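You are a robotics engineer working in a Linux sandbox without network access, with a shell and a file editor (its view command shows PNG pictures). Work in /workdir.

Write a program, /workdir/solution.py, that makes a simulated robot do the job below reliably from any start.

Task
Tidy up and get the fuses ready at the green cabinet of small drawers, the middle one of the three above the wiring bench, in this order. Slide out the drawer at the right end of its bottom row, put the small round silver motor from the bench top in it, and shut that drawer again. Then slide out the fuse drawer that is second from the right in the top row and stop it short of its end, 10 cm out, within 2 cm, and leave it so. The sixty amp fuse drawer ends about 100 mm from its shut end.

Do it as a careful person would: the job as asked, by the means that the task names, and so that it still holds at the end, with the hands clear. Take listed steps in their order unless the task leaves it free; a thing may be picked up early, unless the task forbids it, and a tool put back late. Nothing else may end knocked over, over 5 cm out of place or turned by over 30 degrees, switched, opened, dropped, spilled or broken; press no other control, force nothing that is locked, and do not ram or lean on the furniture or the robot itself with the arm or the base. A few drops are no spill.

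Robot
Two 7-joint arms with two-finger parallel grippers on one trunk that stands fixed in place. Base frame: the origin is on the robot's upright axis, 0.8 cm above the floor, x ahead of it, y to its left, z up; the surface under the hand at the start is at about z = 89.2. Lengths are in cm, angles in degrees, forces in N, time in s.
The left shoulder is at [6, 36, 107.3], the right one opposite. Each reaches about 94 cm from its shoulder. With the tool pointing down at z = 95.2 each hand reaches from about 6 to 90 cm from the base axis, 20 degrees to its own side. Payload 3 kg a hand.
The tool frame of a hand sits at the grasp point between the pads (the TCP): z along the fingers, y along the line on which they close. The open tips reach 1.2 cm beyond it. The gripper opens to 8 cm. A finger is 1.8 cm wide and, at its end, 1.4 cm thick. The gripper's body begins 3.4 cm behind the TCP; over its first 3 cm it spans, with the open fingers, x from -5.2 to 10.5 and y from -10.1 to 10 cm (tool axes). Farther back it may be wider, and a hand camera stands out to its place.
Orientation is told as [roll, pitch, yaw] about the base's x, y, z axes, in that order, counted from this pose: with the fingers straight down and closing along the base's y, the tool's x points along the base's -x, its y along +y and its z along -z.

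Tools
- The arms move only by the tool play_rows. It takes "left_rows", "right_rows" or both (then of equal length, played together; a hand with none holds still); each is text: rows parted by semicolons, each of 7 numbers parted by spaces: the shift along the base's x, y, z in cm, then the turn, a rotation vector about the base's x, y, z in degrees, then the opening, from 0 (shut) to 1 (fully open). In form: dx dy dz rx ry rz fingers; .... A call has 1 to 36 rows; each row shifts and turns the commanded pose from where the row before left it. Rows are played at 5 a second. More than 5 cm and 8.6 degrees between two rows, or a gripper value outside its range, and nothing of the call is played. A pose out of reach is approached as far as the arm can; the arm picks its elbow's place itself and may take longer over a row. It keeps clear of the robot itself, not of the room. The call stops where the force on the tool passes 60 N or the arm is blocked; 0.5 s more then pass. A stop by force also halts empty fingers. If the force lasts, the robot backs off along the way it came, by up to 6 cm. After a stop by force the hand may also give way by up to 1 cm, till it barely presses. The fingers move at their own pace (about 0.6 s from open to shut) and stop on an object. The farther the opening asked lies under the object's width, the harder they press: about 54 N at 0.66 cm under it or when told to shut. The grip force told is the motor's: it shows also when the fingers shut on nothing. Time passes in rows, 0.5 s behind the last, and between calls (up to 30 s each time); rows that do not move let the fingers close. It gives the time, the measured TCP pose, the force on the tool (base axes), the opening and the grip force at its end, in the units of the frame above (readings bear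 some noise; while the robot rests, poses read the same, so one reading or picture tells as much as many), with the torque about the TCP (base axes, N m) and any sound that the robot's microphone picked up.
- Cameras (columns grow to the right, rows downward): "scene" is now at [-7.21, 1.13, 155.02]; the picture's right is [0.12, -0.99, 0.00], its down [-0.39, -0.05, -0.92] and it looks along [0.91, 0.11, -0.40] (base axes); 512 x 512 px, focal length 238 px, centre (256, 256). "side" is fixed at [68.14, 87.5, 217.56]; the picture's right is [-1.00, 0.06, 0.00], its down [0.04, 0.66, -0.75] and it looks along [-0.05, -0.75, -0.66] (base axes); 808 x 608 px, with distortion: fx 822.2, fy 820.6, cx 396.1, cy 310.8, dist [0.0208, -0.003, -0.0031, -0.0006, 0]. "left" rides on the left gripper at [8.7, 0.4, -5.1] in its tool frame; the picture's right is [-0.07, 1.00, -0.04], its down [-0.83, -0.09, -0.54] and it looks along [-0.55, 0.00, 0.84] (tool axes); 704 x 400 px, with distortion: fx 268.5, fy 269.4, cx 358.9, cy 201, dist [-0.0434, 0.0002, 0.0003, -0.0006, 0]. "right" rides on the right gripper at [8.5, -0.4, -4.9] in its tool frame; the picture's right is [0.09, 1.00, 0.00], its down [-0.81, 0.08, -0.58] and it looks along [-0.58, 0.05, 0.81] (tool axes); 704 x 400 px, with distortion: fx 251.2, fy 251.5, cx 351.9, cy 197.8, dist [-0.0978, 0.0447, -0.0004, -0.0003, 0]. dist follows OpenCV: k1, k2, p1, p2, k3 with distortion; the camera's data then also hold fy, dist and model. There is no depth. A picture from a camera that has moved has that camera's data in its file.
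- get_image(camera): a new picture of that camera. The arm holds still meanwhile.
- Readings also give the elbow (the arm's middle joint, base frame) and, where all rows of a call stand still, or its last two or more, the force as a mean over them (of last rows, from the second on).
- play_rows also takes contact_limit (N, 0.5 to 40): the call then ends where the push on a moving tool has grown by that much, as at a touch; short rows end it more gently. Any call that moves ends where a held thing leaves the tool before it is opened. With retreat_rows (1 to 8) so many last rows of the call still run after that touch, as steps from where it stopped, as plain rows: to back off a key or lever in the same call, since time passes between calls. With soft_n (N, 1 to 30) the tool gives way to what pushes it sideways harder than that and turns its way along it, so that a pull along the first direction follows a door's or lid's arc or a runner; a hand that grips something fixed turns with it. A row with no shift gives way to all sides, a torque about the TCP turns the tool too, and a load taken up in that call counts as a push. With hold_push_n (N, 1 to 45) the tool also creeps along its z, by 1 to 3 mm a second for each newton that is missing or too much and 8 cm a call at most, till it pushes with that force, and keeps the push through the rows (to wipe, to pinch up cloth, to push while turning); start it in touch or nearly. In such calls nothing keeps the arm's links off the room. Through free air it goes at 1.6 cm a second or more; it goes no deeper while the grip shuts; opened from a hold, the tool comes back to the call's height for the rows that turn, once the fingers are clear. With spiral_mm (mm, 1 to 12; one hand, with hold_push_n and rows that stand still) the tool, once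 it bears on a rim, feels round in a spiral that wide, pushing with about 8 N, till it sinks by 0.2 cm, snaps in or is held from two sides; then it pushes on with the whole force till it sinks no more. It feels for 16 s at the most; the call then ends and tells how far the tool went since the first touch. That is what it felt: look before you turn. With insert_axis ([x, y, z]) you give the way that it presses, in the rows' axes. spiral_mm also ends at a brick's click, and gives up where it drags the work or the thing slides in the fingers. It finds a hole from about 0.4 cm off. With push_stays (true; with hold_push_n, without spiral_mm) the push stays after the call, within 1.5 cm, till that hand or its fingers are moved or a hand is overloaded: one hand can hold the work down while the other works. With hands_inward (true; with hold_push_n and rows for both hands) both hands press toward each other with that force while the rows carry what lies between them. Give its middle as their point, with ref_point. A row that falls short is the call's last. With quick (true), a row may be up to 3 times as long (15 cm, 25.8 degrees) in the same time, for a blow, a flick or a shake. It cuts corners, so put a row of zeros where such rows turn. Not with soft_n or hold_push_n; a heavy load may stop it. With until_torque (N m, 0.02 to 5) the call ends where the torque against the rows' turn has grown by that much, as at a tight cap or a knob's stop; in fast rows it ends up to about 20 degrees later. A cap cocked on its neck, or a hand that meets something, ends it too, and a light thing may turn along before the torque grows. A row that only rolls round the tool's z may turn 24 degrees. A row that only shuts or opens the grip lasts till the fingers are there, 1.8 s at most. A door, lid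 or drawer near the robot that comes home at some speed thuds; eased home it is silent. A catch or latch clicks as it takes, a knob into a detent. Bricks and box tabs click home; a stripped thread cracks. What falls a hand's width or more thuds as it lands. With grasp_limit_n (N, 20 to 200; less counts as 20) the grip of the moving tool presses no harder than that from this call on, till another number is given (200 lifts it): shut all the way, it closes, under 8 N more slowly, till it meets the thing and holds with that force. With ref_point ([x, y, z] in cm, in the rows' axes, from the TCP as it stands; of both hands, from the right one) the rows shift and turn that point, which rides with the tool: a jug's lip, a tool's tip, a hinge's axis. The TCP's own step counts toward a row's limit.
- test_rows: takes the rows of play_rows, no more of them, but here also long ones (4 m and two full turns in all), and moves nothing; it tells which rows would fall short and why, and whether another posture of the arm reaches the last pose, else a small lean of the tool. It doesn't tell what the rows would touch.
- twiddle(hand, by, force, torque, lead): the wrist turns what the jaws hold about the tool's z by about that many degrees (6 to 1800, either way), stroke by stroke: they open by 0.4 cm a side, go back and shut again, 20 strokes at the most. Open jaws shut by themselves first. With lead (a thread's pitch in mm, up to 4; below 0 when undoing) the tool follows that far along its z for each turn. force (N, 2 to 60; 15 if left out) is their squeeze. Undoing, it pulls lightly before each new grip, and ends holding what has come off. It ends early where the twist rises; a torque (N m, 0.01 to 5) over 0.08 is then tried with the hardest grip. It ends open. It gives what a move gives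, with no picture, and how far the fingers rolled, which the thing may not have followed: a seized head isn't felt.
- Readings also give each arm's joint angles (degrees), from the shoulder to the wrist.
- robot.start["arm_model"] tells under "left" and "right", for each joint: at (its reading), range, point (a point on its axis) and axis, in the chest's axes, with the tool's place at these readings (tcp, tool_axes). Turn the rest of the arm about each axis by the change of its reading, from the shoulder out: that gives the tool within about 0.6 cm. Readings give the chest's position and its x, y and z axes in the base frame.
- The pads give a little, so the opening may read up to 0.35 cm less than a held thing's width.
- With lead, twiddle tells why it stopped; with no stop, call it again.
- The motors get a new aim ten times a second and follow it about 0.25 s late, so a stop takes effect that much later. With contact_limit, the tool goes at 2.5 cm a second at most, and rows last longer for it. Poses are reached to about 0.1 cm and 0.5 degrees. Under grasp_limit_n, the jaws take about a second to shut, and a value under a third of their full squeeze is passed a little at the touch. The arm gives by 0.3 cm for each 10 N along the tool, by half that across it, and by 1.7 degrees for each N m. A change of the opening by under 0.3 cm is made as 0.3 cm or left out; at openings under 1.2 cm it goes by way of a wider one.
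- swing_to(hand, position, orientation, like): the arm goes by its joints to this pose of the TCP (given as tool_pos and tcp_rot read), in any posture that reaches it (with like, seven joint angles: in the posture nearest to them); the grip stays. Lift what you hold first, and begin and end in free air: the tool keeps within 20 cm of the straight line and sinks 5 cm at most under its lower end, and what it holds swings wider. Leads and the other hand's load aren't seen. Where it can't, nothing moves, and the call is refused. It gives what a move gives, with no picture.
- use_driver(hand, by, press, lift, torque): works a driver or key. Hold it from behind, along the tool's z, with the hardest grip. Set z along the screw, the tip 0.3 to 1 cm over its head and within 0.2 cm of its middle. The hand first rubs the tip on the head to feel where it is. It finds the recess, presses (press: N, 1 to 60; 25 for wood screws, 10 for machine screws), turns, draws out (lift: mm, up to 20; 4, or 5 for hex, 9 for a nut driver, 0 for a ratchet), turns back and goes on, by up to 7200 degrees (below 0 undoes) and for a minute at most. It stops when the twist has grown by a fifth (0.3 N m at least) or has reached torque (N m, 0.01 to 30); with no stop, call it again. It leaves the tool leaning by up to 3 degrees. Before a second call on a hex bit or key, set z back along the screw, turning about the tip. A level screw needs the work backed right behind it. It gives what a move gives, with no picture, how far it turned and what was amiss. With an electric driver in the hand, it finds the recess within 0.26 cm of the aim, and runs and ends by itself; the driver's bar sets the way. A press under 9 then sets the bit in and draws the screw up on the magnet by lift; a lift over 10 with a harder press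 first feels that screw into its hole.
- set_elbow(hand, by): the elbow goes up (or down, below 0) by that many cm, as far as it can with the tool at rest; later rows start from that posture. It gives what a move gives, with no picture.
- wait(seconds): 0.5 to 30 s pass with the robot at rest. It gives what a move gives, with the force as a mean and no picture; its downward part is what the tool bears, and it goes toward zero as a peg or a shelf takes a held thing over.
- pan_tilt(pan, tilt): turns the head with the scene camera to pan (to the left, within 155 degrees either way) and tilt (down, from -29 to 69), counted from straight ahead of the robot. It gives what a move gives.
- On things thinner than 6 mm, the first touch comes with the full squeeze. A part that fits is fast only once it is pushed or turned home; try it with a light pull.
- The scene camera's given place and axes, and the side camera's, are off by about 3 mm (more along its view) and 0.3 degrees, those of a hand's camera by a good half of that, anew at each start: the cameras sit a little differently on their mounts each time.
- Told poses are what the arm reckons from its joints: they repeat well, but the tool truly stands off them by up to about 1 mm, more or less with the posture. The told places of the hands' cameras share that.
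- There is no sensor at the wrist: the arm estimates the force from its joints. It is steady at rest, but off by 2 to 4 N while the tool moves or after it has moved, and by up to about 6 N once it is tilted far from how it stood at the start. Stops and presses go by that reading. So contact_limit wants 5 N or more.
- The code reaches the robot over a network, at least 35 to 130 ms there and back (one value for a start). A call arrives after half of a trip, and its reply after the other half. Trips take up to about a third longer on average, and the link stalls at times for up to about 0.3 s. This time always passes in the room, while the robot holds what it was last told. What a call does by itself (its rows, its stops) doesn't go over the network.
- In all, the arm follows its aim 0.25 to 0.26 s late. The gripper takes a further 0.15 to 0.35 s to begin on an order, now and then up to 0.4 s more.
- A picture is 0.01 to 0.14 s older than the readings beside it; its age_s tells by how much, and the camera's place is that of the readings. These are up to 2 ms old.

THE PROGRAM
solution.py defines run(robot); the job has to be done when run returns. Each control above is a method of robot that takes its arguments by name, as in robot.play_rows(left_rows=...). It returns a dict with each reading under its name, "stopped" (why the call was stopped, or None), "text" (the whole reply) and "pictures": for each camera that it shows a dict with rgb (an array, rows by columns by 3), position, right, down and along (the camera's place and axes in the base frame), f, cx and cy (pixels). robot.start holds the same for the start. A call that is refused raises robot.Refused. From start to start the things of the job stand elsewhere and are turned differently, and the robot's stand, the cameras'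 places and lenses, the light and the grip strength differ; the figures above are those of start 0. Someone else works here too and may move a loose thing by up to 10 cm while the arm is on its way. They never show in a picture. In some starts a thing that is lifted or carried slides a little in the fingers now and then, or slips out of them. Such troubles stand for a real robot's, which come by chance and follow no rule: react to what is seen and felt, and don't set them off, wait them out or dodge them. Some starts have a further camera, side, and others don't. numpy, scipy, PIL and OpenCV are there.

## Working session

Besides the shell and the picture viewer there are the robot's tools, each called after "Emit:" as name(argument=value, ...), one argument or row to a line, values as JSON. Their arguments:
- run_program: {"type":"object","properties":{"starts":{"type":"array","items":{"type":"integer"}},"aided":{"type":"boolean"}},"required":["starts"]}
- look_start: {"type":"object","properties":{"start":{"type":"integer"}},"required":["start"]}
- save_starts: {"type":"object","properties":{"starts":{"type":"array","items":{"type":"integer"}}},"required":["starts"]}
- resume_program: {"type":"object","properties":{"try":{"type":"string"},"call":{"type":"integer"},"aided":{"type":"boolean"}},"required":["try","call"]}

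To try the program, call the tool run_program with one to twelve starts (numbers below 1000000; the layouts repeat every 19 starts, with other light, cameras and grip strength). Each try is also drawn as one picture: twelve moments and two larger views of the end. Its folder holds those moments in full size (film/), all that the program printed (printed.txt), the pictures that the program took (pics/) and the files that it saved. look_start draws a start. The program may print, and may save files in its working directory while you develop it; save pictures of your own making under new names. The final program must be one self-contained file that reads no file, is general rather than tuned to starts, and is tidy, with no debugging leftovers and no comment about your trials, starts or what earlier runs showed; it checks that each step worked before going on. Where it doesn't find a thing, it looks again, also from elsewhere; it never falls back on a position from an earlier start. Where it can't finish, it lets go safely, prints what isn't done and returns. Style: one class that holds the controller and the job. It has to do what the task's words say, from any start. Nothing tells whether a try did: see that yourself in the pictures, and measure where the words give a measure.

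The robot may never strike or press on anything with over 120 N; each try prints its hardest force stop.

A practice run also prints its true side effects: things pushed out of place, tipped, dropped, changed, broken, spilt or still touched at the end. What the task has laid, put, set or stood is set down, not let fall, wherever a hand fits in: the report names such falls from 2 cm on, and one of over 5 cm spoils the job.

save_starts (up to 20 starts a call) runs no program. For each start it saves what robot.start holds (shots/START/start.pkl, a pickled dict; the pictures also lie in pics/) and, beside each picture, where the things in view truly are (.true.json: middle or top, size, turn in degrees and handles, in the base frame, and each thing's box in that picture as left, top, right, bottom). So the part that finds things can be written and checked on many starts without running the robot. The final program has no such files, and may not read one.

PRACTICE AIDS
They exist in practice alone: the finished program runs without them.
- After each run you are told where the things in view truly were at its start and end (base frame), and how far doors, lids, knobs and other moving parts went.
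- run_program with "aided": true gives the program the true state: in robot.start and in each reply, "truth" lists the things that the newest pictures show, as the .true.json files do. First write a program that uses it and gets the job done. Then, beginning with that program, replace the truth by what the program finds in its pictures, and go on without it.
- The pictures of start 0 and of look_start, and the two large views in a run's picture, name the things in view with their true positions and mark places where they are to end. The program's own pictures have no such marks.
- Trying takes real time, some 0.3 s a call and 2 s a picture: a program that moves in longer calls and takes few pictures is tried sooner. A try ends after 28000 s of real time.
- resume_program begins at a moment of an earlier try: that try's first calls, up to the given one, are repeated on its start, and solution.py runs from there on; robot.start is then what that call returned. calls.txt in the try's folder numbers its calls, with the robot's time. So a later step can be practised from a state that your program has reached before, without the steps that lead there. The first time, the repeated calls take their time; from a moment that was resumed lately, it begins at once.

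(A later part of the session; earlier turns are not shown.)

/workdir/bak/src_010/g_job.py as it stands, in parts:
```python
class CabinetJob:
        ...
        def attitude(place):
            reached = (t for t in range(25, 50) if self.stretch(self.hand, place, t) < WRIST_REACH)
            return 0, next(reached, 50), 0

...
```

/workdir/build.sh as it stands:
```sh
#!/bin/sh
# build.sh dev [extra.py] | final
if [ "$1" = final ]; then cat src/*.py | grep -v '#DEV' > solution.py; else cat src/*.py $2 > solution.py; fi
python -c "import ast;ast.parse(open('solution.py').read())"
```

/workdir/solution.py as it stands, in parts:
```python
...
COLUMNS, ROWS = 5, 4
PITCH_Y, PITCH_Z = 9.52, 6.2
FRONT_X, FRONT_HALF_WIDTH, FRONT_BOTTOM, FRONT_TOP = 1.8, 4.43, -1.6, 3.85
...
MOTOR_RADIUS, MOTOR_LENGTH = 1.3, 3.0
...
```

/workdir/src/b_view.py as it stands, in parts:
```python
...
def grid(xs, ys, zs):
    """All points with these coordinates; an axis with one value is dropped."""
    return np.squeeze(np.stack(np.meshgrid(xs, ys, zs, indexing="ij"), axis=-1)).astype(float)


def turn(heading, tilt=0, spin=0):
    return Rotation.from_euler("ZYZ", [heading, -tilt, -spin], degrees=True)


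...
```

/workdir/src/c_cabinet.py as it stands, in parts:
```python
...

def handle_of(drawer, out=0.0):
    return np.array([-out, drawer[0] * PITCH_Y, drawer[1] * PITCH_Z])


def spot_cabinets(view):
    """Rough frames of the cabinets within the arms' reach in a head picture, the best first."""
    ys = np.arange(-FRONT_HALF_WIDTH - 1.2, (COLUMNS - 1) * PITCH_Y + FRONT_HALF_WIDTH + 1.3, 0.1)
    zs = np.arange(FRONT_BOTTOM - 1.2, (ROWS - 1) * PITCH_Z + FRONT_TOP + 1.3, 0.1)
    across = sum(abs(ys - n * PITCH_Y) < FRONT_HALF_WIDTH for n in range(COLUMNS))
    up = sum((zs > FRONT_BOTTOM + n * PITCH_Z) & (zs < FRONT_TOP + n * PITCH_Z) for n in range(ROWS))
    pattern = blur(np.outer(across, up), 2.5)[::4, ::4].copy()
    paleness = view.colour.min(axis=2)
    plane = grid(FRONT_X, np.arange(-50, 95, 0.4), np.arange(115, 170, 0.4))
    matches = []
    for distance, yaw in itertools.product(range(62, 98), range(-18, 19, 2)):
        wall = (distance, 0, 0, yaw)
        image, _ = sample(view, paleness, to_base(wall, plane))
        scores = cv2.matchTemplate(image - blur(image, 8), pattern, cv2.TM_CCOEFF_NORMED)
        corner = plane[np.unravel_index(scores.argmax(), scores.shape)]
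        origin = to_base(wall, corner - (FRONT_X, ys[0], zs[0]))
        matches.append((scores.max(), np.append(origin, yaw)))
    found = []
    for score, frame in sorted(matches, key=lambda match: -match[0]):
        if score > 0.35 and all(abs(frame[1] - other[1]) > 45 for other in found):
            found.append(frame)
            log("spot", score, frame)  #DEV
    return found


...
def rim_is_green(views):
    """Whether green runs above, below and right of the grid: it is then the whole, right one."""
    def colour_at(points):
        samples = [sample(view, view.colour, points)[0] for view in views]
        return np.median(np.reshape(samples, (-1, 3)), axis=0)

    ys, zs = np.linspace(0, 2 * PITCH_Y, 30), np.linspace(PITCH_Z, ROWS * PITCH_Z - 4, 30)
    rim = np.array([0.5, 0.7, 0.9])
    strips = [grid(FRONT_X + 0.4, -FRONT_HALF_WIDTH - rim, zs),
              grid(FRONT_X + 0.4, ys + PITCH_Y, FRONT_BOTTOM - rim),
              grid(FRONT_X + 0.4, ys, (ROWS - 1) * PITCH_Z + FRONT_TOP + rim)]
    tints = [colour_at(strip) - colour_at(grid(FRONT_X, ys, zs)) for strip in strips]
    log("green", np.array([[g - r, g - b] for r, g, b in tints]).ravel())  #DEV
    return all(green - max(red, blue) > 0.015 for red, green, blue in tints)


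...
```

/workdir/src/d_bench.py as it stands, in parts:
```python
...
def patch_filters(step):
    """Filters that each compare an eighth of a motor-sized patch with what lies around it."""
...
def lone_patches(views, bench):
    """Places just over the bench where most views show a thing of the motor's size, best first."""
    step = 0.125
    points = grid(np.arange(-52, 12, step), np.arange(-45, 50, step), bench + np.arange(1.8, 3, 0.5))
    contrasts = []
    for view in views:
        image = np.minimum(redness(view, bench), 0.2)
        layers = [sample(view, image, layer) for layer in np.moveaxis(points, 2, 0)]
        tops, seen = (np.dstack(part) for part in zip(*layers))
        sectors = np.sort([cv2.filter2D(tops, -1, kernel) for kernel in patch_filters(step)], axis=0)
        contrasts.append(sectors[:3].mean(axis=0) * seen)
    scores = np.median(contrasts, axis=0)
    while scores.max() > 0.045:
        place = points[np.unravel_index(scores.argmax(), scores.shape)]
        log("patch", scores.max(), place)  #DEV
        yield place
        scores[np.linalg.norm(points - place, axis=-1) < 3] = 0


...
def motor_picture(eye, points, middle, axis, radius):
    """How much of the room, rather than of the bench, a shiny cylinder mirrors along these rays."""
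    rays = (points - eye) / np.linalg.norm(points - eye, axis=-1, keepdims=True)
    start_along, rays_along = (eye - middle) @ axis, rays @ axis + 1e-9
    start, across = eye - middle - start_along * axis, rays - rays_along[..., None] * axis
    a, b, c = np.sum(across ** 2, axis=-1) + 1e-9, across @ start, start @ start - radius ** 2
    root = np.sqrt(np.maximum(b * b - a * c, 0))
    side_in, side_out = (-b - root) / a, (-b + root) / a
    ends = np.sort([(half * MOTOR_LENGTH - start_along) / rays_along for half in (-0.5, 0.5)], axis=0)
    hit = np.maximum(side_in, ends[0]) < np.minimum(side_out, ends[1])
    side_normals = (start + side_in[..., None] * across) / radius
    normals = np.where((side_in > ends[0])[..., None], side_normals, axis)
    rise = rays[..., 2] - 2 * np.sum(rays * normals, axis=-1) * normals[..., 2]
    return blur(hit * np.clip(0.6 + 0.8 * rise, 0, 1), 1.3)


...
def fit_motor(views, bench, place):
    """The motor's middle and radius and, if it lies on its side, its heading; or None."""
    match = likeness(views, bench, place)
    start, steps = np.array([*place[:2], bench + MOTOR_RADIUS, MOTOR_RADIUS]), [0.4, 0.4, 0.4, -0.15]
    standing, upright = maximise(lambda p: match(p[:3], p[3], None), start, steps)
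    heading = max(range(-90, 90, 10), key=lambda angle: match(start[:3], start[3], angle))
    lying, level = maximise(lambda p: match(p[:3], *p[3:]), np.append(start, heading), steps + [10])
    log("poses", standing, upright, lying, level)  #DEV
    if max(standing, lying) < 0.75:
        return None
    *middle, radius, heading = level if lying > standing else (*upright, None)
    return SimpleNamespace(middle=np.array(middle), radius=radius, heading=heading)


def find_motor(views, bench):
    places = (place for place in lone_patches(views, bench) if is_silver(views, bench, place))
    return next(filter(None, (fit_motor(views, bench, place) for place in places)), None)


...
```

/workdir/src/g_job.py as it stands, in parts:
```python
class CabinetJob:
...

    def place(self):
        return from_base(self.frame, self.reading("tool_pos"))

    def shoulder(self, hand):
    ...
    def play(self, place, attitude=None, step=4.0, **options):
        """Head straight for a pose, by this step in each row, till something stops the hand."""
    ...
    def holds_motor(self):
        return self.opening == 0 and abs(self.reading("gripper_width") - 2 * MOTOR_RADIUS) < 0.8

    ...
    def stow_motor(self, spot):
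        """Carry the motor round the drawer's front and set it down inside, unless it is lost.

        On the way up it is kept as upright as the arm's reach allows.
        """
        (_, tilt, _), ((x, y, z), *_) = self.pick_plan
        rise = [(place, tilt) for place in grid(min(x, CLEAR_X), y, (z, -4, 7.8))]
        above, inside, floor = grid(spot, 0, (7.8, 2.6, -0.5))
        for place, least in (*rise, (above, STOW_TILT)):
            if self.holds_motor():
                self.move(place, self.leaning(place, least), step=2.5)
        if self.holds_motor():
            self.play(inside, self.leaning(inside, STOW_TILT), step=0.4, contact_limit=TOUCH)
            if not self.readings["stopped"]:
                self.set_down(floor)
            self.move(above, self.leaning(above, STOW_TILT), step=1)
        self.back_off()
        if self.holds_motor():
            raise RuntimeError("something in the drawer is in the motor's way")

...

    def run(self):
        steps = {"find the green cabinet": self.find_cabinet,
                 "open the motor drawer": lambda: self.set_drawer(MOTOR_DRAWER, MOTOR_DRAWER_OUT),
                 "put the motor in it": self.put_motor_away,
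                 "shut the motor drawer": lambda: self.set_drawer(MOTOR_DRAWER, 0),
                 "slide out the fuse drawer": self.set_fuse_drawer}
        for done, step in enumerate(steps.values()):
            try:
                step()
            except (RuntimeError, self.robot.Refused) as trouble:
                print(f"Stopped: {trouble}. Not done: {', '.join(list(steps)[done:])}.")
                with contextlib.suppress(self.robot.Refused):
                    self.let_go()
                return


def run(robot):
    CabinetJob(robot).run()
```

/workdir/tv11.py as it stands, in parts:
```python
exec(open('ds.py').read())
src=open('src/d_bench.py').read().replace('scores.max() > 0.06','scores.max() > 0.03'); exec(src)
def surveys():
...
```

```bash
cd /workdir && python - <<'E'
def sub(p,pairs):
    s=open(p).read()
    for a,b in pairs:
        assert s.count(a)==1,(p,a); s=s.replace(a,b)
    open(p,'w').write(s)
sub('src/c_cabinet.py',[
('''    up = sum((zs > FRONT_BOTTOM + n * PITCH_Z) & (zs < FRONT_TOP + n * PITCH_Z) for n in range(ROWS))
''','''    up = sum((zs > FRONT_BOTTOM + z) & (zs < FRONT_TOP + z) for z in np.arange(ROWS) * PITCH_Z)
'''),
('''    across = sum(abs(ys - n * PITCH_Y) < FRONT_HALF_WIDTH for n in range(COLUMNS))
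''','''    across = sum(abs(ys - y) < FRONT_HALF_WIDTH for y in np.arange(COLUMNS) * PITCH_Y)
'''),
('''def handle_of(drawer, out=0.0):
''','''def handle_of(drawer, out=0.0):
    """Where the handle of a drawer is when that stands this far out."""
'''),
('''"""Whether green runs above, below and right of the grid: it is then the whole, right one."""''',
 '''"""Whether the cabinet's green rim runs above, below and to the right of the fitted grid."""'''),
])
sub('src/d_bench.py',[
('''    step = 0.125
    points = grid(np.arange(-52, 12, step), np.arange(-45, 50, step), bench + np.arange(1.8, 3, 0.5))
''','''    step, heights = 0.125, bench + np.arange(1.8, 3, 0.5)
    points = grid(np.arange(-52, 12, step), np.arange(-45, 50, step), heights)
'''),
('''        sectors = np.sort([cv2.filter2D(tops, -1, kernel) for kernel in patch_filters(step)], axis=0)
        contrasts.append(sectors[:3].mean(axis=0) * seen)
''','''        sectors = [cv2.filter2D(tops, -1, kernel) for kernel in patch_filters(step)]
        contrasts.append(np.sort(sectors, axis=0)[:3].mean(axis=0) * seen)
'''),
('''    ends = np.sort([(half * MOTOR_LENGTH - start_along) / rays_along for half in (-0.5, 0.5)], axis=0)
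    hit = np.maximum(side_in, ends[0]) < np.minimum(side_out, ends[1])
''','''    ends = [(half * MOTOR_LENGTH - start_along) / rays_along for half in (-0.5, 0.5)]
    end_in, end_out = np.sort(ends, axis=0)
    hit = np.maximum(side_in, end_in) < np.minimum(side_out, end_out)
'''),
('(side_in > ends[0])','(side_in > end_in)'),
('''    start, steps = np.array([*place[:2], bench + MOTOR_RADIUS, MOTOR_RADIUS]), [0.4, 0.4, 0.4, -0.15]
''','''    start = np.array([*place[:2], bench + MOTOR_RADIUS, MOTOR_RADIUS])
    steps = [0.4, 0.4, 0.4, -0.15]
'''),
('''def find_motor(views, bench):
''','''def find_motor(views, bench):
    """The first lone silver thing on the bench that has the motor's shape, or None."""
'''),
])
sub('src/b_view.py',[
('''def turn(heading, tilt=0, spin=0):
''','''def turn(heading, tilt=0, spin=0):
    """The rotation that takes a hand from pointing straight down to this attitude."""
'''),
])
sub('src/g_job.py',[
('''    def place(self):
''','''    def place(self):
        """Where the hand's TCP is, in the cabinet's frame."""
'''),
('''    def run(self):
''','''    def run(self):
        """Do the steps in their order; if one fails, tell what is left and let go."""
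'''),
('''        (_, tilt, _), ((x, y, z), *_) = self.pick_plan
''','''        (_, tilt, _), way = self.pick_plan
        x, y, z = way[0]
'''),
])
E
./build.sh final; awk 'length>100{print FNR": "length}' solution.py; grep -n "DEV\|log(\|pickle\|open(" solution.py; python - <<'E'
import ast,collections
t=ast.parse(open('/workdir/solution.py').read())
st=collections.Counter(); ld=collections.Counter()
for n in ast.walk(t):
    if isinstance(n,ast.Name): (st if isinstance(n.ctx,ast.Store) else ld)[n.id]+=1
    elif isinstance(n,ast.Attribute): ld[n.attr]+=1
    elif isinstance(n,(ast.FunctionDef,ast.ClassDef)): st[n.name]+=1
    elif isinstance(n,ast.alias): st[n.asname or n.name]+=1
    elif isinstance(n,ast.arg): st[n.arg]+=1
import builtins
print('unused',[k for k in st if not ld[k]]); print('undefined',{n.id for n in ast.walk(t) if isinstance(n,ast.Name) and n.id not in st and not hasattr(builtins,n.id)})
E
sed -n '/^class CabinetJob/,$p' solution.py | sed -n '1,62p'; sed -n '/# The motor\./,$p' solution.py
```

```text
75:    colour = np.log(np.asarray(picture["rgb"], np.float32) + 10)
unused ['__init__', '_']
undefined {'trouble'}
class CabinetJob:
    """Controls one hand at a time and does the job. A step that fails raises RuntimeError."""

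    def __init__(self, robot):
        self.robot = robot
        self.readings = robot.start
        self.shoulders = {hand: np.add(robot.start["chest position"], arm["point"][0])
                          for hand, arm in robot.start["arm_model"].items() if hand in SIDES}
        self.frame = BASE
        self.hand = "left"
        self.opening = OPEN
        self.head_picture = None
        self.pick_plan = None

    # The controller.

    def reading(self, name):
        return np.array(self.readings[f"{self.hand}_{name}"], float)

    def place(self):
        """Where the hand's TCP is, in the cabinet's frame."""
        return from_base(self.frame, self.reading("tool_pos"))

    def shoulder(self, hand):
        return from_base(self.frame, self.shoulders[hand])

    def nearest_hand(self, drawer):
        return min(SIDES, key=lambda hand: np.linalg.norm(self.shoulder(hand) - handle_of(drawer)))

    def leaning(self, place, least):
        """The attitude that leans toward the cabinet just enough for the arm to reach a place."""
        to_shoulder = self.shoulder(self.hand) - place
        attitudes = [(0, tilt, 0) for tilt in range(least, 51)]
        return next((one for one in attitudes if spare_reach(one, to_shoulder) > 1), attitudes[-1])

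    def play(self, place, attitude=None, step=4.0, **options):
        """Head straight for a pose, by this step in each row, till something stops the hand."""
        shift = to_base(self.frame, place) - self.reading("tool_pos")
        now = Rotation.from_euler("xyz", self.reading("tcp_rot"), degrees=True)
        goal = now if attitude is None else turn(self.frame[3]) * turn(*attitude)
        twist = (goal * now.inv()).as_rotvec(degrees=True)
        count = 1 + int(max(np.linalg.norm(shift) / step, np.linalg.norm(twist) / TURN_STEP))
        row = " ".join(f"{n:.4f}" for n in (*shift / count, *twist / count, self.opening / OPEN))
        for played in range(0, count, MOST_ROWS):
            rows = ";".join([row] * min(MOST_ROWS, count - played))
            self.readings = self.robot.play_rows(**{f"{self.hand}_rows": rows}, **options)
            if self.readings["stopped"]:
                return

    def move(self, place, attitude=None, step=4.0, slack=1.0):
        """Go straight to a pose. A motor that slips from the fingers only interrupts that."""
        held = self.holds_motor()
        self.play(place, attitude, step)
        if held and not self.holds_motor():
            self.play(place, attitude, step)
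        if np.linalg.norm(self.place() - place) > slack:
            raise RuntimeError(f"the {self.hand} hand was held up on its way")

    def creep_along(self, corners):
        """Go slowly from corner to corner till the hand touches. Gives how many were passed."""
        for passed, corner in enumerate(corners):
            self.play(corner, contact_limit=TOUCH)
    # The motor.

    def survey(self):
        """Search the bench for the motor. Gives it, the bench's height and the clearance map."""
        self.opening = OPEN
        side = SIDES[self.hand]
        circuit = np.array([(-32, 18 * side, -8), (-32, -12 * side, -8),
                            (-26, -10 * side, -18), (-26, 10 * side, -18)])
        for back, across, tilt in ((0, 4, -10), (8, 4 - 3 * side, -10), (0, 4 + 8 * side, 15)):
            views = self.views(self.look(circuit + (-back, across, back / 2), (0, tilt, 0)))
            bench = bench_height(views[2:])
            motor = None if bench is None else find_motor(views, bench)
            if motor is not None:
                return motor, bench, clearance_map(views + self.views([self.head_picture]), bench)
        raise RuntimeError("the motor is not to be seen on the bench")

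    def pick_motor(self):
        """Find the motor and lift it clear of the bench; if it moves or slips, look anew."""
        blocked = []
        for _ in range(6):
            motor, bench, clearance = self.survey()
            self.pick_plan = plan_pick(motor, bench, clearance, self.shoulder(self.hand), blocked)
            if self.pick_plan is None:
                raise RuntimeError("the motor is out of reach")
            attitude, way = self.pick_plan
            self.opening = MOTOR_OPEN
            self.move(way[0], attitude)
            passed = self.creep_along(way[1:3])
            if passed < 2 or not self.grasp(motor, bench, way[3]):
                blocked.append(attitude[0])
            for corner in way[passed::-1]:
                self.move(corner, step=1.5)
            if self.holds_motor():
                return
        raise RuntimeError("the motor cannot be got hold of")

    def grasp(self, motor, bench, place):
        """If the motor is still below the hand, take it. Gives False if something is in the way."""
        view, = self.views([self.picture(self.hand)])
        shift = motor_shift(view, bench, motor)
        if shift is not None:
            self.play(place + shift, step=0.3, contact_limit=TOUCH)
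            if self.place()[2] > place[2] + 0.5:
                return False
            self.grip(0)
            if not self.holds_motor():
                self.grip(OPEN)
        return True

    def stow_motor(self, spot):
        """Carry the motor round the drawer's front and set it down inside, unless it is lost.

        On the way up it is kept as upright as the arm's reach allows.
        """
        (_, tilt, _), way = self.pick_plan
        x, y, z = way[0]
        rise = [(place, tilt) for place in grid(min(x, CLEAR_X), y, (z, -4, 7.8))]
        above, inside, floor = grid(spot, 0, (7.8, 2.6, -0.5))
        for place, least in (*rise, (above, STOW_TILT)):
            if self.holds_motor():
                self.move(place, self.leaning(place, least), step=2.5)
        if self.holds_motor():
            self.play(inside, self.leaning(inside, STOW_TILT), step=0.4, contact_limit=TOUCH)
            if not self.readings["stopped"]:
                self.set_down(floor)
            self.move(above, self.leaning(above, STOW_TILT), step=1)
        self.back_off()
        if self.holds_motor():
            raise RuntimeError("something in the drawer is in the motor's way")

    def set_down(self, below):
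        """Lower the motor toward a place till it touches down, and open the fingers a little."""
        width = float(self.reading("gripper_width"))
        self.play(below, step=0.15, contact_limit=LIGHT_TOUCH)
        self.grip(width + 0.7)

    # The job.

    def put_motor_away(self):
        """Fetch the motor and stow it, till it is seen in the drawer."""
        before = self.look_into_drawer()
        for _ in range(5):
            self.turn_hand(up=False)
            self.pick_motor()
            self.stow_motor(free_spot(before))
            self.turn_hand(up=True)
            if something_added(before, self.look_into_drawer()):
                return
        raise RuntimeError("the motor does not arrive in the drawer")

    def set_fuse_drawer(self):
        """Slide the fuse drawer out, with the other hand if that reaches it better."""
        hand = self.nearest_hand(FUSE_DRAWER)
        if hand != self.hand:
            self.turn_hand(up=False)
            self.park()
            self.hand = hand
            self.turn_hand(up=True)
        out = self.set_drawer(FUSE_DRAWER, FUSE_DRAWER_OUT)
        print(f"The motor is put away, and the fuse drawer stands {out:.1f} cm out.")

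    def let_go(self):
        """Free the hand: a held motor goes back onto the bench along the way that it came."""
        if self.pick_plan and self.holds_motor():
            attitude, way = self.pick_plan
            x, y, z = self.place()
            if z > way[0][2] - 1:
                self.creep_along(grid(min(x, CLEAR_X), y, (z, way[0][2])))
                self.play(way[0], attitude, contact_limit=TOUCH)
            self.creep_along(way[1:3])
            self.set_down((*self.place()[:2], way[3][2] - 1))
            self.creep_along([self.place() + (0, 0, 5), way[1], way[0]])
        else:
            self.grip(max(self.opening, HANDLE_OPEN))
            self.creep_along([self.place() - 5 * INWARD])

    def run(self):
        """Do the steps in their order; if one fails, tell what is left and let go."""
        steps = {"find the green cabinet": self.find_cabinet,
                 "open the motor drawer": lambda: self.set_drawer(MOTOR_DRAWER, MOTOR_DRAWER_OUT),
                 "put the motor in it": self.put_motor_away,
                 "shut the motor drawer": lambda: self.set_drawer(MOTOR_DRAWER, 0),
                 "slide out the fuse drawer": self.set_fuse_drawer}
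        for done, step in enumerate(steps.values()):
            try:
                step()
            except (RuntimeError, self.robot.Refused) as trouble:
                print(f"Stopped: {trouble}. Not done: {', '.join(list(steps)[done:])}.")
                with contextlib.suppress(self.robot.Refused):
                    self.let_go()
                return


def run(robot):
    CabinetJob(robot).run()
```

```bash
cd /workdir && python - <<'E'
def sub(p,pairs):
    s=open(p).read()
    for a,b in pairs:
        assert s.count(a)==1,(p,a); s=s.replace(a,b)
    open(p,'w').write(s)
sub('src/g_job.py',[
('''        held = self.holds_motor()
        self.play(place, attitude, step)
        if held and not self.holds_motor():
''','''        self.play(place, attitude, step)
        if self.readings["stopped"] and self.opening == 0 and not self.holds_motor():
'''),
('''            raise RuntimeError("something in the drawer is in the motor's way")
''','''            raise RuntimeError("something in the drawer is in the motor's way")
        self.pick_plan = None
'''),
])
E
./build.sh final && grep -c DEV solution.py; cp solution.py bak/final_1.py; md5sum solution.py
```

```text
0
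58ec900263990cf35f037483f5d8240f  solution.py
```

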